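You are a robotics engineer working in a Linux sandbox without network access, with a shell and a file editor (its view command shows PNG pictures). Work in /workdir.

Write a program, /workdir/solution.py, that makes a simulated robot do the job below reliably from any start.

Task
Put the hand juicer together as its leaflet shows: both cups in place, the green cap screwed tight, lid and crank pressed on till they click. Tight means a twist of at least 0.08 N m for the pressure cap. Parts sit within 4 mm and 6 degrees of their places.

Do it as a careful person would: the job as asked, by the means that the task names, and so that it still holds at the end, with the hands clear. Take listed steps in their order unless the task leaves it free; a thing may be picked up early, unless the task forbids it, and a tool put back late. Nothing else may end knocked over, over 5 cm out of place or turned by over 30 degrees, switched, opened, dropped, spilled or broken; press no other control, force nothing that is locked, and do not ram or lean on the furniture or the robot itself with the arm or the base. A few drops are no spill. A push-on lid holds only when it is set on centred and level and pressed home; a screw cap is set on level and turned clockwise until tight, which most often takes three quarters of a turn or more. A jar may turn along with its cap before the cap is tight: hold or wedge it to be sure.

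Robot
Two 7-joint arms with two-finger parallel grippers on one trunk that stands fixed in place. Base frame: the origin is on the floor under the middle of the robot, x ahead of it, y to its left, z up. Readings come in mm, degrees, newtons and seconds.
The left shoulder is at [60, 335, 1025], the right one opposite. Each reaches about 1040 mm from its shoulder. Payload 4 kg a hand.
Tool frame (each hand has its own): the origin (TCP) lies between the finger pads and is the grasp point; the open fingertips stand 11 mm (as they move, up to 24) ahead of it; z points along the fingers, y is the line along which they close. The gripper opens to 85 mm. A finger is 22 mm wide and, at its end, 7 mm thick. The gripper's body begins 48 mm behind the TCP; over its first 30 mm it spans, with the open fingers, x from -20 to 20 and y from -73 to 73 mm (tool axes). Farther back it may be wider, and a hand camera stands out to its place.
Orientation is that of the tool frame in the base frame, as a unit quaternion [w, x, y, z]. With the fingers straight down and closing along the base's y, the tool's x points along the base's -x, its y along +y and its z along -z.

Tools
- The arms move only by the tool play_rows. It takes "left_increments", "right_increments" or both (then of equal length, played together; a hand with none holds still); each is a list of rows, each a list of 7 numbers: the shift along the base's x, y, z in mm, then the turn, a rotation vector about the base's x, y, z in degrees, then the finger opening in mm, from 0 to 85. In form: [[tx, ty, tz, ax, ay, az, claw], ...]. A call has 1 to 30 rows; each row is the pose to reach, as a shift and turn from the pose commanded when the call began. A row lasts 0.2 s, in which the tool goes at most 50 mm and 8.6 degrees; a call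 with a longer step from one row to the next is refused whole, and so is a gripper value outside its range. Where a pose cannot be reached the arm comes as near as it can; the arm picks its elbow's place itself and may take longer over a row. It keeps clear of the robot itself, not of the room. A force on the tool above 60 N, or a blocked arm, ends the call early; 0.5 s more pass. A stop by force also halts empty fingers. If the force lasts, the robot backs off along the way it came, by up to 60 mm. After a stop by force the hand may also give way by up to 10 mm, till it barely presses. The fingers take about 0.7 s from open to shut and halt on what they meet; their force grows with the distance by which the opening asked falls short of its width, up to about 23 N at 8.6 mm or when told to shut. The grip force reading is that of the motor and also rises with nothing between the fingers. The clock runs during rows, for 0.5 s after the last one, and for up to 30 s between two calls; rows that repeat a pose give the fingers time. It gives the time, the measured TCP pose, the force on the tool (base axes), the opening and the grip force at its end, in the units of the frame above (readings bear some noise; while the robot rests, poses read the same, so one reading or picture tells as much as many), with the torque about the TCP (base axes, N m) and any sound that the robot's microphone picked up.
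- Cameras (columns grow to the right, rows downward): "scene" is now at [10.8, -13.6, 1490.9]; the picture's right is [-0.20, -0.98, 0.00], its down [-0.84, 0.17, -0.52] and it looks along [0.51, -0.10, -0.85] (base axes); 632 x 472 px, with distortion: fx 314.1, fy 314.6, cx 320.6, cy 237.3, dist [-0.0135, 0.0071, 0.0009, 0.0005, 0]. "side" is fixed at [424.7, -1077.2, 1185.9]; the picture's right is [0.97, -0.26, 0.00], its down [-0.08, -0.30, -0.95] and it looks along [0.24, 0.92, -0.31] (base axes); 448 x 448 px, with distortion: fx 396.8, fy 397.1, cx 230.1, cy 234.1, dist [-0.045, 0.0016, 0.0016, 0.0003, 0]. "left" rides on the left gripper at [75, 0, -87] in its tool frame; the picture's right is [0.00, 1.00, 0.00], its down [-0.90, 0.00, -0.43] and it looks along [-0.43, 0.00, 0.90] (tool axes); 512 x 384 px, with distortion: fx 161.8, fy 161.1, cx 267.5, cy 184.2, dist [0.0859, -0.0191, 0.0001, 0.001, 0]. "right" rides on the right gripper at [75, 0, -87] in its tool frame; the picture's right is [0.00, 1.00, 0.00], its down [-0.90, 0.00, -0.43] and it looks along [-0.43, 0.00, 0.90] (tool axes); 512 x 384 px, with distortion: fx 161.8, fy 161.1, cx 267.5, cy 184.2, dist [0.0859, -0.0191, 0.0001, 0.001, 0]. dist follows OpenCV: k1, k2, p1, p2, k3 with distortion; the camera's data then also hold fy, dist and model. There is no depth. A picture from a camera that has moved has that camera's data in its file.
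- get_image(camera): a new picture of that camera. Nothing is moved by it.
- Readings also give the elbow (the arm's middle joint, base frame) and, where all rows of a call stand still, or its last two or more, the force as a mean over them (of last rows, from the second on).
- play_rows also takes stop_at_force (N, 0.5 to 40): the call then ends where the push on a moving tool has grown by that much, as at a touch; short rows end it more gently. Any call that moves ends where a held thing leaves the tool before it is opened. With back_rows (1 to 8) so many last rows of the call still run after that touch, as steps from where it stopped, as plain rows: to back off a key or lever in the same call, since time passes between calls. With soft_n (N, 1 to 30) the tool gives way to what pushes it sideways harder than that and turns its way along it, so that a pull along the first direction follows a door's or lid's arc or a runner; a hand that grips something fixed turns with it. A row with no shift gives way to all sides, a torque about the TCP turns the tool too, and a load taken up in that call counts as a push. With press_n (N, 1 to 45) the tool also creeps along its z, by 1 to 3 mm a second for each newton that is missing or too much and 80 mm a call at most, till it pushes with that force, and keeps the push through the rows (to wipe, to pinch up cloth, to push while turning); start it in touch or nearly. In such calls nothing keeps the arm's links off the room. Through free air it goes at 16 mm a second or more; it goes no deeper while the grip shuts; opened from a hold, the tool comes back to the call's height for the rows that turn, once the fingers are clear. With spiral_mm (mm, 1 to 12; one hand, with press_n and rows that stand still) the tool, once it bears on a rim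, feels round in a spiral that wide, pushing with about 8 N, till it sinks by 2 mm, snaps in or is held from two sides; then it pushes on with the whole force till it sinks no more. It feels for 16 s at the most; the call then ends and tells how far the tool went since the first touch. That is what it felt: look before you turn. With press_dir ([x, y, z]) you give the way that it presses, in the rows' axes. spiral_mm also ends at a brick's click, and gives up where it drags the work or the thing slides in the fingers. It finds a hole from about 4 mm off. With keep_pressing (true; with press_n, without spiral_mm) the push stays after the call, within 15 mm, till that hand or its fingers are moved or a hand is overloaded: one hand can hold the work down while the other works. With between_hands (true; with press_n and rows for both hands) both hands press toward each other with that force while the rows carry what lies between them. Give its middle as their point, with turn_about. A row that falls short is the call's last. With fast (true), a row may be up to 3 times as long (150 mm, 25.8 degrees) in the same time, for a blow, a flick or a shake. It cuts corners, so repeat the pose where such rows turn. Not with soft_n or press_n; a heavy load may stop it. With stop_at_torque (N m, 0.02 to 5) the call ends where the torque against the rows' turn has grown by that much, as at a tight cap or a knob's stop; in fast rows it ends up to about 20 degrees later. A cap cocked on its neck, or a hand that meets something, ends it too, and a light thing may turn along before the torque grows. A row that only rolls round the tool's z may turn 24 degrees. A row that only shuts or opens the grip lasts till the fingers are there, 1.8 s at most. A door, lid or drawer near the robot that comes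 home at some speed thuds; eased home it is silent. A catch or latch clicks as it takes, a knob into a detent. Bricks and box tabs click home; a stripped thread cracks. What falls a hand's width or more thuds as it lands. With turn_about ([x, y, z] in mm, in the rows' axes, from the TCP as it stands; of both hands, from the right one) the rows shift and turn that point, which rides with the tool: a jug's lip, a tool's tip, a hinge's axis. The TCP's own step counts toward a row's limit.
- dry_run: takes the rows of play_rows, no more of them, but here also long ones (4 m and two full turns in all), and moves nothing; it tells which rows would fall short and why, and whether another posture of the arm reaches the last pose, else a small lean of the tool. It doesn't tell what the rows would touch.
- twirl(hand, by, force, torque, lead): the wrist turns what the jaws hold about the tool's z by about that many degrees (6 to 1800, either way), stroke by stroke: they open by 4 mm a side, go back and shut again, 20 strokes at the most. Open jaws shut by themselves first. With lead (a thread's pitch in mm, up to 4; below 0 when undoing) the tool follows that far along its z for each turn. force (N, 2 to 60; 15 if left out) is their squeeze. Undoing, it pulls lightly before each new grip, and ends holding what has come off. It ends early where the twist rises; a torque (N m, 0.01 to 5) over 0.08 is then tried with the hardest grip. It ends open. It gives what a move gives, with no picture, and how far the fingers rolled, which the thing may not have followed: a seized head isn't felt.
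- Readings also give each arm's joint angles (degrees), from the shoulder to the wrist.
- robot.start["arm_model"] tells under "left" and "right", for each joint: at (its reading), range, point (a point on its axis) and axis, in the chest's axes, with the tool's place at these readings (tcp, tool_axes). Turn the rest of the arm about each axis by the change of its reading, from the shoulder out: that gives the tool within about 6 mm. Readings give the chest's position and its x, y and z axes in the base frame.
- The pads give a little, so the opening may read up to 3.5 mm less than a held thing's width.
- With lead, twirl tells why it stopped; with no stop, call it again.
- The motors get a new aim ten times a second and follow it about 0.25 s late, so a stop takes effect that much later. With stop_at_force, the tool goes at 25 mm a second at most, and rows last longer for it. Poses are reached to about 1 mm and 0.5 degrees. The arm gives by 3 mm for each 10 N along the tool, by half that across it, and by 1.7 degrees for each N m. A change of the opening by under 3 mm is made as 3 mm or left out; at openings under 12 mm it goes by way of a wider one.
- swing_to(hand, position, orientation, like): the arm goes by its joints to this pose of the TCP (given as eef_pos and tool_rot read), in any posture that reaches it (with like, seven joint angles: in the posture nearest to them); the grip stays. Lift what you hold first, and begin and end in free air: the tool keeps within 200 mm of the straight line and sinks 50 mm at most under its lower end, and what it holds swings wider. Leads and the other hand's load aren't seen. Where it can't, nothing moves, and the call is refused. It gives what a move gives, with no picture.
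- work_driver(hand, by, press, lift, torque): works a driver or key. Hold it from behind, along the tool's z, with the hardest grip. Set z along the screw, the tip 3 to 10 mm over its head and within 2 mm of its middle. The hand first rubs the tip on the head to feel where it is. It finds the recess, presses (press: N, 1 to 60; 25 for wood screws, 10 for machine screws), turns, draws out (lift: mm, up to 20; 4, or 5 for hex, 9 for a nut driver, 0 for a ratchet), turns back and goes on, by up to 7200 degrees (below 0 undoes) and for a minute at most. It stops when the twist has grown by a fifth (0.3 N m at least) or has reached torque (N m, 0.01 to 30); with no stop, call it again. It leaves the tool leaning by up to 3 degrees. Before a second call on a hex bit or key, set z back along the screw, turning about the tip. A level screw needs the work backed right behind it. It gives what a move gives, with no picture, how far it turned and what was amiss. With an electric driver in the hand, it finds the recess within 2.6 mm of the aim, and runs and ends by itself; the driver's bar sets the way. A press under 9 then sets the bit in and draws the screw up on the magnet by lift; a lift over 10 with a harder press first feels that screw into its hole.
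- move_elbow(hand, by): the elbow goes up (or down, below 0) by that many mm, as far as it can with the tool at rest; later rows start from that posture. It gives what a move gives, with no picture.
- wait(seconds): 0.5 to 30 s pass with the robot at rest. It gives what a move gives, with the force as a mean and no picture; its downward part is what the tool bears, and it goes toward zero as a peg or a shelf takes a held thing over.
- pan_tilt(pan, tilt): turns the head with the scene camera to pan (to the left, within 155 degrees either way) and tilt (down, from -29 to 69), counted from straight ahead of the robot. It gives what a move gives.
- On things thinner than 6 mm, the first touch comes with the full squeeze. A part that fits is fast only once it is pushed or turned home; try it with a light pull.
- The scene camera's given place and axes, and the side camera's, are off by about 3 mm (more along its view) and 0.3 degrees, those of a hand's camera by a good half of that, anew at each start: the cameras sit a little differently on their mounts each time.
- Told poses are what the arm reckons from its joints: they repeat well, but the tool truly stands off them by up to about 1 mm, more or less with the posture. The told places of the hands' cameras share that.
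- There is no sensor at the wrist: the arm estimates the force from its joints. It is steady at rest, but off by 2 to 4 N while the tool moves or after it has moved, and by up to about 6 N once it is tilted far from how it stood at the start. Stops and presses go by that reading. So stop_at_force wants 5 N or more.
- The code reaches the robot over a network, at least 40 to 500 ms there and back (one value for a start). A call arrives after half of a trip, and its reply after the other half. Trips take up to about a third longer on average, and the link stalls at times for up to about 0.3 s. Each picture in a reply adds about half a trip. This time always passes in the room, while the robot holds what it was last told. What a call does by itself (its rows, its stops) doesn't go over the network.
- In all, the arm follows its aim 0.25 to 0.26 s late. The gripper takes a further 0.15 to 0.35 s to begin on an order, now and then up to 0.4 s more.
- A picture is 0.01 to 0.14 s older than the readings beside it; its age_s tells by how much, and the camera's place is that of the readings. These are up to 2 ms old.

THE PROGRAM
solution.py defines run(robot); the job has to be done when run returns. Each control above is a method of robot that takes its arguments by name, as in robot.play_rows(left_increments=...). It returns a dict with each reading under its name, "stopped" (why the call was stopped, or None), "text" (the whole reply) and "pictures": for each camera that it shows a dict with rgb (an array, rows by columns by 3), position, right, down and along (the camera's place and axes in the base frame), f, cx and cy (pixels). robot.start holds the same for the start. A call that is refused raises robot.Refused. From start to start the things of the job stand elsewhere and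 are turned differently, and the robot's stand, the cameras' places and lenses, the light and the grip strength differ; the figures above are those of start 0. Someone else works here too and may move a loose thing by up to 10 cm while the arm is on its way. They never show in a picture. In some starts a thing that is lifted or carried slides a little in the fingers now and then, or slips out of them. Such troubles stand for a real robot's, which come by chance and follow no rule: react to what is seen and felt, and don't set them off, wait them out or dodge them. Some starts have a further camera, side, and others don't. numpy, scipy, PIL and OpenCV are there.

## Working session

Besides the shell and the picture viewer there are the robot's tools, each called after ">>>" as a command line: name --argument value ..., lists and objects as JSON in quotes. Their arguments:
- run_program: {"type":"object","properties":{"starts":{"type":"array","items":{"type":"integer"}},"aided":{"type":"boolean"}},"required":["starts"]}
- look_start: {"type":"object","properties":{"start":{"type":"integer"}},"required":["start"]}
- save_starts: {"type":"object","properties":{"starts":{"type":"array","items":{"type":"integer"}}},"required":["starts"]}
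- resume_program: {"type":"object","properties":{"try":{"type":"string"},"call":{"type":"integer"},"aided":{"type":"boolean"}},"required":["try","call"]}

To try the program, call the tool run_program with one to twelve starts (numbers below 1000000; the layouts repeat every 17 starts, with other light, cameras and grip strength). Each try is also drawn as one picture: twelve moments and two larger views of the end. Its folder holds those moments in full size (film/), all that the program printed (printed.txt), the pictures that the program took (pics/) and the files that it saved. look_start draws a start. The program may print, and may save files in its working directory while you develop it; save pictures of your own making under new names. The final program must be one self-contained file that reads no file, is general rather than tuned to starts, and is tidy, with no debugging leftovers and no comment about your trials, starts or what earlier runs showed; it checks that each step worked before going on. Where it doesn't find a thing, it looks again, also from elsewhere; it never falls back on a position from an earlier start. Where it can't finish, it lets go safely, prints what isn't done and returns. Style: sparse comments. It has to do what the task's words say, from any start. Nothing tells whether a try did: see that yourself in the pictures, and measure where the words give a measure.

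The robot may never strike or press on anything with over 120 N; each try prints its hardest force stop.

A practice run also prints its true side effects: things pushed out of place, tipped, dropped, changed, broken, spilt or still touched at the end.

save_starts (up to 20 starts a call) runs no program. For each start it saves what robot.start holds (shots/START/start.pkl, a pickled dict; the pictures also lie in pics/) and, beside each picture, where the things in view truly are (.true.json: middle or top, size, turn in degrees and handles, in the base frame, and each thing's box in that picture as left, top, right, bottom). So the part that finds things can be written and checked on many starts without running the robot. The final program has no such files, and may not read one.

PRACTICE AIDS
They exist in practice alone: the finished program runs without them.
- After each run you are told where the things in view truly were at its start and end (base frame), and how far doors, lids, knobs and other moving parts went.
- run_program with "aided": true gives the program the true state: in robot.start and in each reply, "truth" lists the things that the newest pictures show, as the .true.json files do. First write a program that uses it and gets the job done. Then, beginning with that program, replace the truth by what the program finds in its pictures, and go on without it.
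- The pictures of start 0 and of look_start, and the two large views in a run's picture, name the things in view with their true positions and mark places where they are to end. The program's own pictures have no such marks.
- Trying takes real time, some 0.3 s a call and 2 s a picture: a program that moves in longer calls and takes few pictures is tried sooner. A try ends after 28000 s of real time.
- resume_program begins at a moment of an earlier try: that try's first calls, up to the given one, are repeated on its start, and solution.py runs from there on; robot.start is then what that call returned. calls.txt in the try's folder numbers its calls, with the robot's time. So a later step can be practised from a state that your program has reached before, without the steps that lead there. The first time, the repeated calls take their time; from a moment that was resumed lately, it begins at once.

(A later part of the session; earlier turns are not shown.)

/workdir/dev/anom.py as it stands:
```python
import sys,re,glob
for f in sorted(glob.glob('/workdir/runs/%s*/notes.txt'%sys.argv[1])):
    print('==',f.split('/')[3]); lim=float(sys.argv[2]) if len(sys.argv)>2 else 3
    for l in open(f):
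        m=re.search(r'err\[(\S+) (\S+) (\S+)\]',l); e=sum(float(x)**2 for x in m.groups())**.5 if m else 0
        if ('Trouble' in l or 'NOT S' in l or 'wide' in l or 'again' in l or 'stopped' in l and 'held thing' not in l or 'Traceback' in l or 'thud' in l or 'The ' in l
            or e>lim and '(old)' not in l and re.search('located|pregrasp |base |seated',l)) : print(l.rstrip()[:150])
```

>>> run_program --starts '[119,120,122,124,125,131,132,133,134]' --aided true

```text
start 119: the program ran to its end; ended at 882 s after 551 calls; force stops 0; side effects: none; picture: runs/033_start119/film.png
truly, at the start (base frame, mm): juicer stand middle [650.0, -94.0, 804.0], turned -91.0 degrees; juice cup middle [547.0, -334.0, 784.0], turned -165.0 degrees; juicer bowl middle [745.0, 275.0, 792.0], turned -17.0 degrees; seal ring middle [512.0, -7.0, 756.0], turned -4.0 degrees; auger middle [486.0, -423.0, 823.0], turned -156.0 degrees; strainer middle [825.0, -375.0, 781.0], turned 2.0 degrees; pulp cup middle [487.0, 117.0, 784.0], turned -12.0 degrees; pusher middle [477.0, -260.0, 773.0], turned 78.0 degrees; juicer lid middle [649.0, -479.0, 779.0], turned -80.0 degrees; crank middle [483.0, -103.0, 764.0], turned 121.0 degrees; pressure cap middle [796.0, 55.0, 761.0], turned 175.0 degrees; juicer board middle [630.0, -94.0, 748.0], turned -91.0 degrees
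truly, at the end (base frame, mm): juicer stand middle [650.0, -94.0, 804.0], turned -91.0 degrees; juice cup middle [647.0, -213.0, 790.0], turned -166.0 degrees; juicer bowl middle [661.0, -95.0, 872.0], turned -91.0 degrees; seal ring middle [651.0, -94.0, 841.0], turned 45.0 degrees; auger middle [652.0, -95.0, 921.0], turned -50.0 degrees; strainer middle [651.0, -94.0, 882.0], turned 136.0 degrees; pulp cup middle [654.0, 24.0, 790.0], turned 63.0 degrees; pusher middle [687.0, -94.0, 947.0], turned -27.0 degrees; juicer lid middle [651.0, -95.0, 927.0], turned -90.0 degrees; crank middle [619.0, -94.0, 995.0], turned -91.0 degrees; pressure cap middle [654.0, 9.0, 865.0], turned 142.0 degrees
done 10;

start 120: the program ran to its end; ended at 1022 s after 610 calls; force stops 0; side effects: none; picture: runs/033_start120/film.png
truly, at the start (base frame, mm): juicer stand middle [660.0, -59.0, 804.0], turned -94.0 degrees; juice cup middle [768.0, -346.0, 784.0], turned 63.0 degrees; juicer bowl middle [617.0, 344.0, 792.0], turned -84.0 degrees; seal ring middle [679.0, 151.0, 756.0], turned 122.0 degrees; auger middle [488.0, -138.0, 823.0], turned -75.0 degrees; strainer middle [830.0, -259.0, 775.0], turned 50.0 degrees; pulp cup middle [518.0, 116.0, 784.0], turned 90.0 degrees; pusher middle [579.0, -264.0, 773.0], turned -136.0 degrees; juicer lid middle [580.0, -385.0, 779.0], turned 107.0 degrees; crank middle [489.0, -42.0, 764.0], turned 18.0 degrees; pressure cap middle [800.0, 53.0, 761.0], turned 60.0 degrees; juicer board middle [640.0, -58.0, 748.0], turned -94.0 degrees
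truly, at the end (base frame, mm): juicer stand middle [660.0, -59.0, 804.0], turned -94.0 degrees; juice cup middle [653.0, -175.0, 790.0], turned 120.0 degrees; juicer bowl middle [671.0, -59.0, 872.0], turned -94.0 degrees; seal ring middle [661.0, -58.0, 841.0], turned -158.0 degrees; auger middle [662.0, -58.0, 921.0], turned -5.0 degrees; strainer middle [661.0, -58.0, 882.0], turned -82.0 degrees; pulp cup middle [668.0, 59.0, 790.0], turned 161.0 degrees; pusher middle [696.0, -61.0, 947.0], turned 144.0 degrees; juicer lid middle [661.0, -58.0, 927.0], turned -94.0 degrees; crank middle [629.0, -55.0, 995.0], turned -95.0 degrees; pressure cap middle [668.0, 46.0, 865.0], turned -18.0 degrees
done 10; [75] juice cup: it slipped out of the fingers. [99] juice cup: it is no longer where it was.

start 122: the program ran to its end; ended at 1146 s after 689 calls; force stops 0; side effects: none; picture: runs/033_start122/film.png
truly, at the start (base frame, mm): juicer stand middle [494.0, -13.0, 804.0], turned -90.0 degrees; juice cup middle [708.0, -153.0, 767.0], turned 105.0 degrees; juicer bowl middle [498.0, 339.0, 792.0], turned -170.0 degrees; seal ring middle [665.0, -77.0, 744.0], turned 115.0 degrees; auger middle [492.0, -234.0, 823.0], turned 161.0 degrees; strainer middle [707.0, -286.0, 775.0], turned -109.0 degrees; pulp cup middle [313.0, 196.0, 784.0], turned -157.0 degrees; pusher middle [353.0, -72.0, 773.0], turned 121.0 degrees; juicer lid middle [430.0, -432.0, 778.0], turned -132.0 degrees; crank middle [349.0, 60.0, 765.0], turned -64.0 degrees; pressure cap middle [661.0, 158.0, 755.0], turned -93.0 degrees; juicer board middle [474.0, -13.0, 748.0], turned -90.0 degrees
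truly, at the end (base frame, mm): juicer stand middle [494.0, -13.0, 804.0], turned -90.0 degrees; juice cup middle [493.0, -131.0, 790.0], turned -52.0 degrees; juicer bowl middle [505.0, -12.0, 872.0], turned -90.0 degrees; seal ring middle [494.0, -13.0, 841.0], turned 128.0 degrees; auger middle [495.0, -12.0, 921.0], turned 173.0 degrees; strainer middle [494.0, -12.0, 882.0], turned -176.0 degrees; pulp cup middle [493.0, 105.0, 790.0], turned 128.0 degrees; pusher middle [530.0, -13.0, 947.0], turned 121.0 degrees; juicer lid middle [495.0, -12.0, 927.0], turned -90.0 degrees; crank middle [462.0, -12.0, 995.0], turned -90.0 degrees; pressure cap middle [496.0, 92.0, 865.0], turned 67.0 degrees; kitchen cloth middle [538.0, -761.0, 763.0], its own corners [[506.0, -857.0, 746.0], [580.0, -829.0, 741.0], [549.0, -680.0, 741.0], [430.0, -732.0, 741.0]], 24% lying open
done 10; [198] cap: it slipped out of the fingers. [477] auger: it is no longer where it was.

start 124: the program ran to its end; ended at 920 s after 533 calls; force stops 0; side effects: none; picture: runs/033_start124/film.png
truly, at the start (base frame, mm): juicer stand middle [644.0, -48.0, 804.0], turned -90.0 degrees; juice cup middle [610.0, -263.0, 784.0], turned -141.0 degrees; juicer bowl middle [639.0, 285.0, 792.0], turned 6.0 degrees; seal ring middle [474.0, 68.0, 756.0], turned 147.0 degrees; auger middle [500.0, -297.0, 823.0], turned -70.0 degrees; strainer middle [757.0, -287.0, 788.0], turned 6.0 degrees; pulp cup middle [502.0, 151.0, 784.0], turned -90.0 degrees; pusher middle [501.0, -198.0, 773.0], turned -94.0 degrees; juicer lid middle [627.0, -386.0, 779.0], turned -90.0 degrees; crank middle [499.0, -47.0, 765.0], turned 131.0 degrees; pressure cap middle [631.0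, 168.0, 761.0], turned 122.0 degrees; juicer board middle [624.0, -48.0, 748.0], turned -90.0 degrees
truly, at the end (base frame, mm): juicer stand middle [644.0, -48.0, 804.0], turned -90.0 degrees; juice cup middle [645.0, -166.0, 790.0], turned -139.0 degrees; juicer bowl middle [655.0, -49.0, 872.0], turned -88.0 degrees; seal ring middle [645.0, -50.0, 841.0], turned 152.0 degrees; auger middle [645.0, -50.0, 921.0], turned -115.0 degrees; strainer middle [645.0, -50.0, 882.0], turned 21.0 degrees; pulp cup middle [642.0, 70.0, 790.0], turned -15.0 degrees; pusher middle [680.0, -49.0, 947.0], turned 162.0 degrees; juicer lid middle [645.0, -49.0, 927.0], turned -91.0 degrees; crank middle [612.0, -51.0, 995.0], turned -88.0 degrees; pressure cap middle [642.0, 54.0, 865.0], turned 141.0 degrees
done 10;

start 125: the program ran to its end; ended at 981 s after 592 calls; force stops 0; side effects: none; picture: runs/033_start125/film.png
truly, at the start (base frame, mm): juicer stand middle [514.0, 95.0, 804.0], turned -88.0 degrees; juice cup middle [472.0, -116.0, 784.0], turned 4.0 degrees; juicer bowl middle [451.0, 479.0, 792.0], turned 57.0 degrees; seal ring middle [320.0, 208.0, 754.0], turned -156.0 degrees; auger middle [344.0, -25.0, 823.0], turned 147.0 degrees; strainer middle [659.0, -141.0, 788.0], turned -77.0 degrees; pulp cup middle [649.0, 330.0, 784.0], turned -73.0 degrees; pusher middle [376.0, -271.0, 773.0], turned -78.0 degrees; juicer lid middle [487.0, -310.0, 779.0], turned -83.0 degrees; crank middle [356.0, 272.0, 765.0], turned 41.0 degrees; pressure cap middle [531.0, 282.0, 761.0], turned -10.0 degrees; juicer board middle [495.0, 95.0, 748.0], turned -88.0 degrees
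truly, at the end (base frame, mm): juicer stand middle [515.0, 98.0, 804.0], turned -88.0 degrees; juice cup middle [519.0, -20.0, 790.0], turned 126.0 degrees; juicer bowl middle [525.0, 98.0, 872.0], turned -88.0 degrees; seal ring middle [515.0, 98.0, 841.0], turned 148.0 degrees; auger middle [515.0, 98.0, 921.0], turned -77.0 degrees; strainer middle [515.0, 97.0, 882.0], turned -52.0 degrees; pulp cup middle [511.0, 217.0, 790.0], turned -57.0 degrees; pusher middle [550.0, 100.0, 947.0], turned 147.0 degrees; juicer lid middle [515.0, 98.0, 927.0], turned -86.0 degrees; crank middle [482.0, 96.0, 995.0], turned -86.0 degrees; pressure cap middle [511.0, 202.0, 865.0], turned -53.0 degrees; kitchen cloth middle [537.0, -661.0, 763.0], its own corners [[506.0, -757.0, 746.0], [579.0, -729.0, 741.0], [549.0, -581.0, 741.0], [430.0, -632.0, 741.0]], 24% lying open
done 10; [253] seal: the right arm cannot get there. [466] crank: the right arm was stopped: stopped in row 4 (right hand): the arm wa

start 131: the program ran to its end; ended at 941 s after 547 calls; force stops 0; side effects: none; picture: runs/033_start131/film.png
truly, at the start (base frame, mm): juicer stand middle [681.0, -8.0, 804.0], turned -90.0 degrees; juice cup middle [519.0, -185.0, 784.0], turned -67.0 degrees; juicer bowl middle [690.0, 390.0, 792.0], turned -72.0 degrees; seal ring middle [498.0, 126.0, 756.0], turned -3.0 degrees; auger middle [510.0, -300.0, 823.0], turned -148.0 degrees; strainer middle [670.0, -229.0, 788.0], turned 81.0 degrees; pulp cup middle [540.0, 191.0, 784.0], turned -90.0 degrees; pusher middle [668.0, 196.0, 773.0], turned -76.0 degrees; juicer lid middle [692.0, -387.0, 779.0], turned -43.0 degrees; crank middle [479.0, -76.0, 759.0], turned -161.0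 degrees; pressure cap middle [803.0, -38.0, 761.0], turned -14.0 degrees; juicer board middle [661.0, -8.0, 748.0], turned -90.0 degrees
truly, at the end (base frame, mm): juicer stand middle [681.0, -8.0, 804.0], turned -90.0 degrees; juice cup middle [682.0, -126.0, 790.0], turned -82.0 degrees; juicer bowl middle [691.0, -9.0, 872.0], turned -89.0 degrees; seal ring middle [680.0, -9.0, 841.0], turned 97.0 degrees; auger middle [681.0, -10.0, 921.0], turned 166.0 degrees; strainer middle [681.0, -8.0, 882.0], turned 127.0 degrees; pulp cup middle [680.0, 110.0, 790.0], turned -29.0 degrees; pusher middle [716.0, -9.0, 947.0], turned 29.0 degrees; juicer lid middle [681.0, -9.0, 927.0], turned -89.0 degrees; crank middle [648.0, -10.0, 995.0], turned -90.0 degrees; pressure cap middle [679.0, 95.0, 865.0], turned -162.0 degrees; kitchen cloth middle [688.0, -711.0, 763.0], its own corners [[656.0, -807.0, 746.0], [730.0, -779.0, 741.0], [699.0, -630.0, 741.0], [580.0, -682.0, 741.0]], 24% lying open
done 10; [90] pulp cup: the robot refused a move: it found no way there; nothing moved.

start 132: the program ran to its end; ended at 872 s after 500 calls; force stops 0; side effects: none; picture: runs/033_start132/film.png
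truly, at the start (base frame, mm): juicer stand middle [665.0, -21.0, 804.0], turned 92.0 degrees; juice cup middle [432.0, -235.0, 784.0], turned 108.0 degrees; juicer bowl middle [536.0, 362.0, 792.0], turned -162.0 degrees; seal ring middle [416.0, 113.0, 756.0], turned -89.0 degrees; auger middle [515.0, -58.0, 823.0], turned -49.0 degrees; strainer middle [629.0, -290.0, 788.0], turned -3.0 degrees; pulp cup middle [582.0, 203.0, 784.0], turned -46.0 degrees; pusher middle [377.0, 183.0, 773.0], turned 48.0 degrees; juicer lid middle [563.0, -435.0, 775.0], turned -3.0 degrees; crank middle [518.0, -174.0, 765.0], turned -57.0 degrees; pressure cap middle [505.0, 228.0, 761.0], turned -96.0 degrees; juicer board middle [537.0, 5.0, 748.0], turned -89.0 degrees
truly, at the end (base frame, mm): juicer stand middle [665.0, -21.0, 804.0], turned 92.0 degrees; juice cup middle [661.0, 97.0, 790.0], turned 96.0 degrees; juicer bowl middle [655.0, -22.0, 872.0], turned 92.0 degrees; seal ring middle [665.0, -21.0, 841.0], turned 29.0 degrees; auger middle [665.0, -22.0, 921.0], turned 27.0 degrees; strainer middle [665.0, -21.0, 882.0], turned 119.0 degrees; pulp cup middle [669.0, -139.0, 790.0], turned -29.0 degrees; pusher middle [630.0, -25.0, 947.0], turned 171.0 degrees; juicer lid middle [665.0, -22.0, 927.0], turned 94.0 degrees; crank middle [698.0, -21.0, 995.0], turned 91.0 degrees; pressure cap middle [669.0, -125.0, 865.0], turned 120.0 degrees; kitchen cloth middle [588.0, -761.0, 763.0], its own corners [[556.0, -857.0, 746.0], [630.0, -829.0, 741.0], [599.0, -680.0, 741.0], [480.0, -732.0, 741.0]], 24% lying open
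done 10;

start 133: the program ran to its end; ended at 1154 s after 619 calls; force stops 0; side effects: none; picture: runs/033_start133/film.png
truly, at the start (base frame, mm): juicer stand middle [619.0, 19.0, 804.0], turned -87.0 degrees; juice cup middle [494.0, -175.0, 784.0], turned 10.0 degrees; juicer bowl middle [527.0, 362.0, 792.0], turned -156.0 degrees; seal ring middle [576.0, -183.0, 756.0], turned 11.0 degrees; auger middle [477.0, -331.0, 823.0], turned -176.0 degrees; strainer middle [732.0, -237.0, 788.0], turned 75.0 degrees; pulp cup middle [817.0, 229.0, 767.0], turned -83.0 degrees; pusher middle [485.0, 110.0, 773.0], turned 76.0 degrees; juicer lid middle [634.0, -389.0, 779.0], turned 99.0 degrees; crank middle [460.0, 56.0, 763.0], turned -162.0 degrees; pressure cap middle [783.0, 66.0, 755.0], turned -77.0 degrees; juicer board middle [599.0, 18.0, 748.0], turned -87.0 degrees
truly, at the end (base frame, mm): juicer stand middle [619.0, 19.0, 804.0], turned -87.0 degrees; juice cup middle [626.0, -98.0, 790.0], turned -2.0 degrees; juicer bowl middle [630.0, 21.0, 872.0], turned -88.0 degrees; seal ring middle [620.0, 20.0, 841.0], turned 39.0 degrees; auger middle [619.0, 21.0, 921.0], turned 159.0 degrees; strainer middle [620.0, 20.0, 882.0], turned 152.0 degrees; pulp cup middle [612.0, 136.0, 790.0], turned 42.0 degrees; pusher middle [655.0, 21.0, 947.0], turned -164.0 degrees; juicer lid middle [620.0, 20.0, 927.0], turned -90.0 degrees; crank middle [586.0, 19.0, 995.0], turned -87.0 degrees; pressure cap middle [616.0, 124.0, 865.0], turned -83.0 degrees; kitchen cloth middle [638.0, -761.0, 763.0], its own corners [[606.0, -857.0, 746.0], [680.0, -829.0, 741.0], [649.0, -680.0, 741.0], [530.0, -732.0, 741.0]], 24% lying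 open
done 10;

start 134: the program ran to its end; ended at 948 s after 517 calls; force stops 0; side effects: none; picture: runs/033_start134/film.png
truly, at the start (base frame, mm): juicer stand middle [549.0, 12.0, 804.0], turned -89.0 degrees; juice cup middle [498.0, -201.0, 784.0], turned 102.0 degrees; juicer bowl middle [479.0, 340.0, 792.0], turned -165.0 degrees; seal ring middle [505.0, 200.0, 756.0], turned 94.0 degrees; auger middle [399.0, -191.0, 823.0], turned 118.0 degrees; strainer middle [660.0, -306.0, 788.0], turned -89.0 degrees; pulp cup middle [400.0, -3.0, 784.0], turned 15.0 degrees; pusher middle [401.0, -80.0, 773.0], turned -98.0 degrees; juicer lid middle [504.0, -342.0, 779.0], turned 144.0 degrees; crank middle [677.0, 3.0, 765.0], turned 146.0 degrees; pressure cap middle [380.0, 171.0, 761.0], turned 88.0 degrees; juicer board middle [529.0, 11.0, 748.0], turned -89.0 degrees
truly, at the end (base frame, mm): juicer stand middle [549.0, 12.0, 804.0], turned -89.0 degrees; juice cup middle [552.0, -107.0, 790.0], turned -122.0 degrees; juicer bowl middle [560.0, 12.0, 872.0], turned -89.0 degrees; seal ring middle [550.0, 12.0, 841.0], turned 86.0 degrees; auger middle [550.0, 12.0, 921.0], turned -143.0 degrees; strainer middle [550.0, 13.0, 882.0], turned 46.0 degrees; pulp cup middle [546.0, 130.0, 790.0], turned 107.0 degrees; pusher middle [586.0, 13.0, 947.0], turned 38.0 degrees; juicer lid middle [550.0, 12.0, 927.0], turned -89.0 degrees; crank middle [517.0, 11.0, 995.0], turned -90.0 degrees; pressure cap middle [549.0, 116.0, 865.0], turned 152.0 degrees; kitchen cloth middle [588.0, -661.0, 763.0], its own corners [[556.0, -757.0, 746.0], [629.0, -729.0, 741.0], [599.0, -580.0, 741.0], [480.0, -632.0, 741.0]], 24%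 lying open
done 10;
```

```bash
cd /workdir/dev; python3 anom.py 033 2.5; grep -n "crank" ../runs/033_start125/notes.txt | cut -c1-190; sed -n '/^4[4-7][0-9] \|\[4[4-7][0-9]\]/p' ../runs/033_start125/notes.txt | cut -c1-220
```

```text
== 033_start119
366 597s pregrasp again auger: score=0.37 by=3.80 err[0.2 -0.6 0.1] tilt 0:0
== 033_start120
75 Trouble with the juice cup: it slipped out of the fingers.
88 152s wide juice cup: score=0.60 at=[709.5 -257.6 751.9]
95 159s located juice cup: score=0.33 by=0.29 err[-30.4 83.5 0.1] tilt 0:0
99 166s pregrasp juice cup: score=0.03 err[-30.4 83.5 0.1] tilt 0:0
99 166s pregrasp again juice cup: score=0.71 by=89.05 err[-30.4 83.5 0.1] tilt 0:0
99 Trouble with the juice cup: it is no longer where it was.
527 875s seated pusher: share=0.61 off=[-0.70 0.28 -0.41] tilt=1.01 yaw=0.00 err[0.8 1.4 2.0] tilt 0:0
590 985s seated crank: share=0.46 off=[-0.33 0.52 0.77] tilt=4.83 yaw=-1.13 err[2.3 -0.2 2.4] tilt 0:6 yaw 0.3
== 033_start122
198 Trouble with the cap: it slipped out of the fingers.
211 345s wide cap: score=0.69 at=[488.4 269.3 769.7]
477 790s pregrasp again auger: score=0.32 by=5.70 err[-2.3 -0.8 0.0] tilt 0:0
477 Trouble with the auger: it is no longer where it was.
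489 805s pregrasp again auger: score=0.31 by=2.03 err[-0.3 -0.8 -1.0] tilt 1:0
== 033_start124
502 877s seated crank: share=0.70 off=[-0.76 0.58 1.4] tilt=5.12 yaw=2.29 err[1.5 -0.2 2.3] tilt 0:6 yaw -0.1
516 894s seated crank: share=0.70 off=[-0.63 0.38 1.4] tilt=5.19 yaw=1.53 err[1.6 0.1 2.3] tilt 0:6 yaw 0.1
== 033_start125
253 Trouble with the seal: the right arm cannot get there.
452 754s seated pusher: share=0.60 off=[0.73 -0.01 -0.67] tilt=0.38 yaw=-0.00 err[-0.3 -1.8 1.9] tilt 0:0
   [466] stopped: stopped in row 4 (right hand): the arm was blocked (upper arm on something outside); the commanded pose is now
466 Trouble with the crank: the right arm was stopped: stopped in row 4 (right hand): the arm was blocked (upper arm on something outside); the comman
523 881s base auger: eyes=2 err[0.5 -3.3 0.2] tilt 0:0
530 888s base auger: eyes=2 err[0.8 -3.2 0.2] tilt 0:0
537 896s base auger: eyes=2 err[1.0 -2.9 0.2] tilt 0:0
545 913s seated crank: share=0.61 off=[-3.1 1.4 0.79] tilt=4.52 yaw=2.91 err[2.5 1.3 1.2] tilt 0:5 yaw 0.5
== 033_start131
90 Trouble with the pulp cup: the robot refused a move: it found no way there; nothing moved.
368 646s pregrasp again auger: score=0.36 by=8.05 err[-0.3 0.1 -0.9] tilt 2:0
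478 834s pregrasp again crank: score=0.29 by=4.73 err[-0.3 -0.5 -1.1] tilt 104:103
== 033_start132
325 582s located auger: score=0.44 by=2.47 err[-0.5 1.2 -2.4] tilt 0:0
330 589s pregrasp auger: score=0.18 err[-0.5 1.2 -2.4] tilt 0:0
330 589s pregrasp again auger: score=0.32 by=5.07 err[-0.5 1.2 -2.4] tilt 0:0
== 033_start133
== 033_start134
318 583s pregrasp again auger: score=0.38 by=4.05 err[-0.2 0.2 -1.9] tilt 1:0
415 766s seated pusher: share=0.67 off=[-0.07 0.94 -0.46] tilt=1.08 yaw=-0.00 err[0.8 0.3 2.5] tilt 0:0
423 776s located crank: score=0.54 by=2.08 err[2.3 2.0 1.6] tilt 83:86
428 795s pregrasp crank: score=0.45 err[2.3 2.0 1.6] tilt 83:86
9:23 29s surveyed crank: score=0.48 err[0.4 -0.5 0.2] tilt 84:86
165:461 770s located crank: score=0.60 by=1.17 err[0.4 0.3 -0.7] tilt 87:86
166:461 770s plan crank: arm=right kind=[0 -20 0] cost=9.60 final=True opening=48 goal=[513.4 96.1 975.2] err[0.4 0.3 -0.7] tilt 87:86
169:466 Trouble with the crank: the right arm was stopped: stopped in row 4 (right hand): the arm was blocked (upper arm on something outside); the commanded pose is now the measured one.
172:477 811s located crank: score=0.59 by=2.36 err[0.7 0.6 -0.5] tilt 87:86
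173:477 811s plan crank: arm=left kind=[1 45 0] cost=4.22 final=False opening=44.50 goal=[430.4 363.0 752.0] err[0.7 0.6 -0.5] tilt 87:86
174:482 817s pregrasp crank: score=0.61 err[0.7 0.6 -0.5] tilt 87:86
175:485 822s gripped crank: width=22.60 expected=22.50 err[1.9 -0.4 -0.5] tilt 87:86
176:487 824s in hand crank: support=[0.65 246.3] moved=[0.28 0.20 -0.09 0.37 0.90 0.56] err[1.8 0.7 0.1] tilt 86:85
177:491 829s in hand crank: support=[0.69 225.5] moved=[0.63 -0.49 -1.9 0.67 0.34 0.74] err[0.9 0.6 0.3] tilt 1:1 yaw -0.1
178:493 833s set down crank: left=1.41 err[1.2 1.0 -0.0] tilt 0:1 yaw -0.1
180:503 848s located crank: score=0.64 by=1.05 err[0.7 0.3 0.4] tilt 0:0 yaw 0.0
181:503 848s plan crank: arm=left kind=[0 0 0] cost=0.89 final=True opening=48 goal=[513.4 96.1 975.2] err[0.7 0.3 0.4] tilt 0:0 yaw 0.0
182:507 852s pregrasp crank: score=0.67 err[0.7 0.3 0.4] tilt 0:0 yaw 0.0
183:510 857s gripped crank: width=26.90 expected=26 err[-1.2 -3.8 0.6] tilt 0:0 yaw -5.9
184:512 859s in hand crank: support=[0.66 364.7] moved=[0.67 0.13 1.4 0.24 -0.68 -6.5] err[0.1 0.2 -0.9] tilt 1:0 yaw -0.4
190:523 881s in hand crank: support=[0.63 629.6] moved=[0.06 -0.30 -0.66 -0.36 0.52 -0.17] err[0.5 0.3 0.1] tilt 1:1 yaw 0.7
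192:526 887s lowered crank: left=17.40 force=[-0.60 -0.30 0.40] err[0.1 0.7 0.0] tilt 0:0 yaw 0.7
194:530 888s in hand crank: support=[0.64 634.4] moved=[-0.04 -0.11 0.11 -0.10 -0.03 -0.10] err[-0.2 0.2 -0.3] tilt 0:1 yaw 0.3
196:533 894s lowered crank: left=17.19 force=[-0.60 -1.0 1.7] err[0.1 0.7 -0.1] tilt 0:0 yaw 0.8
198:537 896s in hand crank: support=[0.66 619.8] moved=[0.01 -0.22 -0.20 0.12 -0.07 -0.16] err[0.3 -0.3 0.5] tilt 0:0 yaw 0.8
200:540 903s lowered crank: left=1.31 force=[-0.10 -0.60 2.1] err[0.2 -0.4 -0.1] tilt 0:0 yaw 0.5
202:545 913s seated crank: share=0.61 off=[-3.1 1.4 0.79] tilt=4.52 yaw=2.91 err[2.5 1.3 1.2] tilt 0:5 yaw 0.5
203:545 913s true? crank: yaw=2.91 aside=0.00 err[2.5 1.3 1.2] tilt 0:5 yaw 0.5
206:561 935s seated crank: share=0.63 off=[-2.9 1.3 1.1] tilt=4.19 yaw=2.38 err[1.7 1.2 1.2] tilt 0:5 yaw 0.0
207:561 935s true? crank: yaw=2.38 aside=0.00 err[1.7 1.2 1.2] tilt 0:5 yaw 0.0
209:575 951s seated crank: share=0.63 off=[-2.8 1.7 1.2] tilt=4.13 yaw=1.97 err[1.6 0.4 1.2] tilt 0:5 yaw 0.6
210:575 951s true? crank: yaw=1.97 aside=0.00 err[1.6 0.4 1.2] tilt 0:5 yaw 0.6
212:581 964s pressed crank: left=4.78 force=[-1.9 0.40 22.1] at=[1.8 -0.79 -0.63] lean=0.00 err[-0.4 1.4 1.2] tilt 0:0 yaw 0.6
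444 740s track stand: share=0.55 length=1258.49 err[0.2 1.2 -0.8] tilt 0:0 yaw 0.3
444 740s in hand pusher: support=[0.49 245.5] moved=[0.54 -0.16 -0.59 -0.59 2.1 -0.08] err[1.1 -0.1 1.1] tilt 2:1
444 740s base lid: eyes=2 err[0.8 0.7 1.1] tilt 0:0 yaw -2.6
447 748s lowered pusher: left=0.63 force=[-2.1 -0.50 1.8] err[1.1 -0.5 0.5] tilt 0:1
452 754s track stand: share=0.56 length=1237.65 err[0.2 1.2 -0.8] tilt 0:0 yaw 0.3
452 754s seated pusher: share=0.60 off=[0.73 -0.01 -0.67] tilt=0.38 yaw=-0.00 err[-0.3 -1.8 1.9] tilt 0:0
   [455] swing_to right
461 770s located crank: score=0.60 by=1.17 err[0.4 0.3 -0.7] tilt 87:86
461 770s plan crank: arm=right kind=[0 -20 0] cost=9.60 final=True opening=48 goal=[513.4 96.1 975.2] err[0.4 0.3 -0.7] tilt 87:86
   [466] stopped: stopped in row 4 (right hand): the arm was blocked (upper arm on something outside); the commanded pose is now
   [466] right hand out of reach, approached as far as the arm can: row 3 (row 3: joint 2, 7 at its end (1 is at the shoulder); short by 20.0 mm and 4.0 degrees)
466 Trouble with the crank: the right arm was stopped: stopped in row 4 (right hand): the arm was blocked (upper arm on something outside); the commanded pose is now the measured one.
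   [467] move_elbow right
   [471] swing_to right
477 811s located crank: score=0.59 by=2.36 err[0.7 0.6 -0.5] tilt 87:86
477 811s plan crank: arm=left kind=[1 45 0] cost=4.22 final=False opening=44.50 goal=[430.4 363.0 752.0] err[0.7 0.6 -0.5] tilt 87:86
```

```bash
cd /workdir/dev; cat tr.py; python3 tr.py 033_start125 452 472 right | cut -c1-200; echo; python3 tr.py 033_start125 240 262 right | cut -c1-200; sed -n '/^2[45][0-9] \|\[2[45][0-9]\]/p' ../runs/033_start125/notes.txt | cut -c1-260
```

```text
from rl import *
np.set_printoptions(precision=0,suppress=True,linewidth=200)
import sys
def show(run,a,b,sides=HANDS):
    for c,t,n,o,st,h in pickle.load(open(f'/workdir/runs/{run}/trace.pkl','rb')):
        if a<=c<=b: print(c,'%.0f'%t,n,o if n!='swing_to' else '',str(st)[:40],*['%s %s z%s o%.0f F%s J%s'%(s[0],h[s][0][:3,3],h[s][0][:3,2]*100,h[s][1],np.array(h[s][2]),np.array(h[s][3])) for s in sides])
if __name__=='__main__': show(sys.argv[1],int(sys.argv[2]),int(sys.argv[3]),sys.argv[4:] or HANDS)
452 754 play_rows {} None r [ 543.   93. 1025.] z[ 11.   5. -99.] o44 F[-0.  1. -0.] J[ 48.  44.  16.  45. -10.  85. -20.]
453 756 play_rows {} None r [ 543.   93. 1025.] z[ 11.   5. -99.] o44 F[-0.  1. -0.] J[ 48.  44.  16.  45. -10.  85. -20.]
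454 760 play_rows {} None r [ 440. -479. 1030.] z[   0.    0. -100.] o85 F[-2. -1.  0.] J[ 2. 16. 31. 93. -8. 74. 30.]
455 764 swing_to  None r [ 440. -479. 1030.] z[   0.    0. -100.] o85 F[-2. -2.  0.] J[-59.  23. -53.  91.  18.  76.   3.]
457 767 play_rows {} None r [ 440. -479. 1030.] z[   0.    0. -100.] o85 F[-2. -1.  1.] J[-59.  23. -53.  91.  18.  76.   3.]
460 770 play_rows {} None r [ 440. -480. 1030.] z[   0.    0. -100.] o85 F[-1. -1.  0.] J[-59.  23. -53.  91.  18.  76.   3.]
462 775 play_rows {} None r [ 440. -479. 1030.] z[   0.    0. -100.] o85 F[-2.  2.  0.] J[-59.  23. -53.  91.  18.  76.   3.]
464 776 play_rows {} None r [ 440. -479. 1030.] z[   0.    0. -100.] o85 F[-2.  2.  0.] J[-59.  23. -53.  91.  18.  76.   3.]
465 783 play_rows {} None r [344.  41. 857.] z[ 22.  76. -61.] o48 F[-2. -1. -2.] J[ -13.   97.  -99.  141.  -50.  -71. -175.]
466 785 play_rows {} stopped in row 4 (right hand): the arm w r [334. 103. 847.] z[ 24.  82. -52.] o48 F[-1. -0. -2.] J[   1.  120. -111.  139.  -37.  -86. -175.]
467 786 move_elbow {'hand': 'right', 'by': 200} None r [334. 103. 847.] z[ 24.  82. -52.] o48 F[-1. -0. -2.] J[   1.  120. -111.  139.  -37.  -87. -175.]
468 787 play_rows {} None r [334. 103. 847.] z[ 24.  82. -52.] o48 F[-1. -0. -2.] J[   1.  120. -111.  139.  -37.  -87. -175.]
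469 794 play_rows {} None r [ 424. -398. 1004.] z[  3.  13. -99.] o85 F[-3.  2. -1.] J[ -52.   77. -130.  102. -117. -117.  105.]
470 795 play_rows {} None r [ 439. -480. 1030.] z[  -0.   -0. -100.] o85 F[-1.  1. -2.] J[ -60.   68. -120.   91. -116. -118.  136.]
471 806 swing_to  None r [ 440. -480. 1030.] z[   0.    0. -100.] o85 F[-2. -0.  1.] J[-59.  23. -53.  91.  19.  76.   3.]

242 435 play_rows {} None r [ 440. -481. 1030.] z[   1.    0. -100.] o85 F[ 0. -0. -0.] J[-59.  22. -52.  91.  18.  75.   4.]
245 438 play_rows {} None r [ 440. -480. 1030.] z[   1.    0. -100.] o85 F[-0. -0.  0.] J[-59.  22. -52.  91.  18.  75.   4.]
248 442 play_rows {} None r [ 440. -480. 1030.] z[   1.    0. -100.] o85 F[ 0. -0. -1.] J[-59.  22. -52.  91.  18.  75.   4.]
250 449 play_rows {} None r [ 440. -480. 1030.] z[   1.    0. -100.] o85 F[-0. -2.  0.] J[-59.  22. -52.  91.  18.  75.   4.]
251 452 swing_to  None r [ 440. -480. 1030.] z[   1.    0. -100.] o85 F[-1. -1.  0.] J[-59.  22. -52.  91.  18.  75.   4.]
255 455 play_rows {} None r [ 440. -480. 1030.] z[   1.    0. -100.] o85 F[-1.  0.  2.] J[-59.  22. -52.  91.  18.  75.   4.]
258 457 play_rows {} None r [ 440. -480. 1030.] z[   1.    0. -100.] o85 F[-0. -2.  2.] J[-59.  22. -52.  91.  18.  75.   4.]
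261 461 play_rows {} None r [ 440. -480. 1030.] z[   1.    0. -100.] o85 F[-0. -2.  2.] J[-59.  22. -52.  91.  18.  75.   4.]
262 464 play_rows {} None r [ 440. -480. 1030.] z[   1.    0. -100.] o85 F[-0. -1.  2.] J[-59.  22. -52.  91.  18.  75.   4.]
243 435s track stand: share=0.62 length=1591.96 err[0.3 0.3 -0.8] tilt 0:0 yaw 0.3
243 435s seated bowl: share=0.53 off=[1.0 -0.06 0.38] tilt=0.22 yaw=0.30 err[-0.2 0.4 0.2] tilt 0:0 yaw 0.7
243 435s true? bowl: yaw=0.30 aside=1.05 err[-0.2 0.4 0.2] tilt 0:0 yaw 0.7
249 442s located seal: score=0.63 by=0.94 err[0.4 1.0 0.5] tilt 32:31
249 442s plan seal: arm=right kind=[0 24 0] cost=11.07 final=True opening=61 goal=[514.2 95.2 879.2] err[0.4 1.0 0.5] tilt 32:31
   [251] swing_to left
   [252] of 18: right hand would fall short: row 16, 17, 18 (row 16: joint 7 at its end (1 is at the shoulder); short by 2.0 mm and 24.0 degrees; another posture of the arm reaches the last pose)
252 452s out of reach right: joints=[-58.8 22.4 -52.4 91.0 17.9 75.4 3.9] to=[310.5 208.5 819.6] z=[0.14 0.01 -0.99] 
   [253] of 18: right hand would fall short: row 16, 17, 18 (row 16: joint 7 at its end (1 is at the shoulder); short by 2.0 mm and 24.0 degrees; another posture of the arm reaches the last pose)
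253 Trouble with the seal: the right arm cannot get there.
259 457s located seal: score=0.63 by=0.53 err[0.9 1.0 0.3] tilt 32:31
259 457s plan seal: arm=left kind=[0 -35 0] cost=7.54 final=False opening=61 goal=[484.7 343.8 752.0] err[0.9 1.0 0.3] tilt 32:31
```

```bash
cd /workdir/dev; python3 tr.py 033_start131 78 96 left | cut -c1-200; python3 tr.py 033_start131 78 96 right | cut -c1-200; sed -n '/^[89][0-9] \|\[[89][0-9]\]/p' ../runs/033_start131/notes.txt | cut -c1-260; for f in ../runs/03[13]*/notes.txt; do echo $f $(grep -c "out of reach" $f) $(grep -c "fall short" $f) $(grep -c swing_to $f) $(grep -c move_elbow $f) $(grep -c "approached as far" $f); done
```

```text
78 154 play_rows {'stop_at_force': 7} None l [680. 110. 814.] z[   0.   -0. -100.] o56 F[-1.  1.  2.] J[20. 60.  2. 52. -2. 69. 56.]
79 155 play_rows {} None l [680. 110. 813.] z[   0.   -0. -100.] o67 F[-1.  1.  0.] J[20. 60.  2. 52. -2. 68. 56.]
80 157 play_rows {} None l [680. 111. 858.] z[   1.    0. -100.] o67 F[ 0. -0.  0.] J[20. 57.  2. 49. -1. 74. 56.]
83 161 move_elbow {'hand': 'right', 'by': 200} None l [680. 111. 858.] z[   0.   -0. -100.] o67 F[ 0. -0.  1.] J[20. 57.  2. 49. -1. 74. 56.]
84 168 play_rows {} None l [680. 111. 858.] z[   0.   -0. -100.] o67 F[-0. -0.  1.] J[20. 57.  2. 49. -1. 74. 56.]
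85 174 play_rows {} None l [680. 111. 858.] z[   1.    0. -100.] o67 F[-0. -0.  1.] J[20. 57.  2. 49. -1. 74. 56.]
86 175 play_rows {} None l [680. 111. 858.] z[   0.   -0. -100.] o67 F[-1. -0.  1.] J[20. 57.  2. 49. -1. 74. 56.]
87 176 play_rows {} None l [680. 111. 858.] z[   0.   -0. -100.] o67 F[-0.  0.  1.] J[20. 57.  2. 49. -1. 74. 56.]
88 180 play_rows {} None l [ 440.  481. 1030.] z[  -0.    0. -100.] o85 F[-0.  1.  0.] J[-4. 15. 23. 93. -6. 74. 28.]
89 186 play_rows {} None l [ 440.  480. 1030.] z[  -0.    0. -100.] o85 F[-0.  0.  0.] J[-4. 15. 23. 93. -6. 74. 28.]
90 189 play_rows {} None l [ 440.  480. 1030.] z[  -0.    0. -100.] o85 F[-0.  1.  0.] J[-4. 15. 23. 93. -6. 74. 28.]
91 200 swing_to  None l [ 440.  480. 1030.] z[  -0.    0. -100.] o85 F[ 0.  1. -0.] J[-4. 15. 23. 93. -6. 74. 28.]
93 204 play_rows {} None l [686. 191. 880.] z[ 13.   7. -99.] o85 F[-1.  1.  0.] J[21. 49. 12. 63. -4. 62. 22.]
96 206 play_rows {} None l [586.  80. 860.] z[ 11.  17. -98.] o85 F[ 0.  0. -1.] J[38. 46. 12. 74.  4. 60. 26.]
78 154 play_rows {'stop_at_force': 7} None r [607.  33. 865.] z[ 53.  67. -53.] o85 F[ 0.  0. -1.] J[-17.  71. -67. 112. -28. -32. -57.]
79 155 play_rows {} None r [607.  33. 865.] z[ 53.  67. -53.] o85 F[ 0.  1. -1.] J[-17.  71. -67. 112. -28. -32. -57.]
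80 157 play_rows {} None r [607.  33. 865.] z[ 53.  67. -53.] o85 F[ 0.  0. -1.] J[-17.  71. -67. 112. -28. -32. -57.]
83 161 move_elbow {'hand': 'right', 'by': 200} None r [606.  33. 865.] z[ 53.  67. -53.] o85 F[ 0. -0. -2.] J[  10.   47.  -16.  113.   34.  -34. -148.]
84 168 play_rows {} None r [ 532. -169.  940.] z[ 39.  50. -78.] o85 F[-0. -1. -1.] J[  4.  20.   4. 119. 112. -33.  10.]
85 174 play_rows {} None r [ 452. -439. 1019.] z[   5.    6. -100.] o85 F[2. 2. 1.] J[-17.  14.   2.  96. 175. -69. 176.]
86 175 play_rows {} None r [ 452. -439. 1018.] z[   5.    6. -100.] o85 F[1. 2. 1.] J[-17.  14.   2.  96. 175. -69. 175.]
87 176 play_rows {} None r [ 452. -439. 1018.] z[   5.    6. -100.] o85 F[2. 2. 1.] J[-17.  14.   2.  96. 175. -69. 175.]
88 180 play_rows {} None r [ 452. -439. 1018.] z[   5.    6. -100.] o85 F[ 1.  2. -0.] J[-17.  14.   2.  96. 175. -69. 176.]
89 186 play_rows {} None r [ 444. -469. 1027.] z[   2.    2. -100.] o85 F[ 0.  0. -0.] J[ 12.  17.  44.  94. 166. -73. -50.]
90 189 play_rows {} None r [ 440. -480. 1030.] z[   0.   -1. -100.] o85 F[ 1.  0. -1.] J[  25.   23.   67.   94.  158.  -77. -135.]
91 200 swing_to  None r [ 440. -480. 1030.] z[  -0.   -0. -100.] o85 F[ 1.  1. -0.] J[-58.  22. -52.  91.  18.  76.   3.]
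93 204 play_rows {} None r [ 440. -480. 1030.] z[  -0.   -0. -100.] o85 F[ 0.  0. -0.] J[-58.  22. -52.  91.  18.  76.   3.]
96 206 play_rows {} None r [ 440. -480. 1030.] z[  -0.   -0. -100.] o85 F[ 0.  0. -1.] J[-58.  22. -52.  91.  18.  76.   3.]
   [83] move_elbow right
   [85] right hand out of reach, approached as far as the arm can: row 27 (row 27: joint 5, 7 at its end (1 is at the shoulder); short by 16.0 mm and 10.0 degrees)
   [86] right hand out of reach, approached as far as the arm can: row 1 (row 1: joint 5, 7 at its end (1 is at the shoulder); short by 11.0 mm and 6.0 degrees)
90 Trouble with the pulp cup: the robot refused a move: it found no way there; nothing moved.
   [91] swing_to right
97 206s located pulp cup: score=0.69 by=0.50 err[-0.0 0.7 -0.4] tilt 0:0
97 206s follow cap: share=0.14 score=0.60 by=10.48 err[1.0 -0.3 10.4] tilt 0:0
97 206s track stand: share=0.69 length=1226.27 err[0.1 1.1 -1.4] tilt 0:0 yaw 0.5
97 206s seated pulp cup: share=0.71 off=[0.48 -0.04 -0.43] tilt=0.13 yaw=0.00 err[-0.0 0.6 -0.4] tilt 0:0
   [99] swing_to left
../runs/031_start104/notes.txt 0 0 6 7 0
../runs/031_start105/notes.txt 1 1 4 9 0
../runs/031_start107/notes.txt 0 0 3 3 0
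../runs/031_start109/notes.txt 0 0 11 16 0
../runs/031_start112/notes.txt 1 2 10 11 0
../runs/031_start113/notes.txt 0 0 8 7 0
../runs/031_start117/notes.txt 0 0 8 9 0
../runs/031_start118/notes.txt 2 3 11 11 0
../runs/033_start119/notes.txt 0 0 5 8 0
../runs/033_start120/notes.txt 1 1 12 15 0
../runs/033_start122/notes.txt 1 1 7 15 0
../runs/033_start124/notes.txt 1 1 8 10 0
../runs/033_start125/notes.txt 4 5 11 11 1
../runs/033_start131/notes.txt 4 2 7 12 2
../runs/033_start132/notes.txt 2 2 10 10 0
../runs/033_start133/notes.txt 2 3 6 10 0
../runs/033_start134/notes.txt 1 1 6 11 0
```

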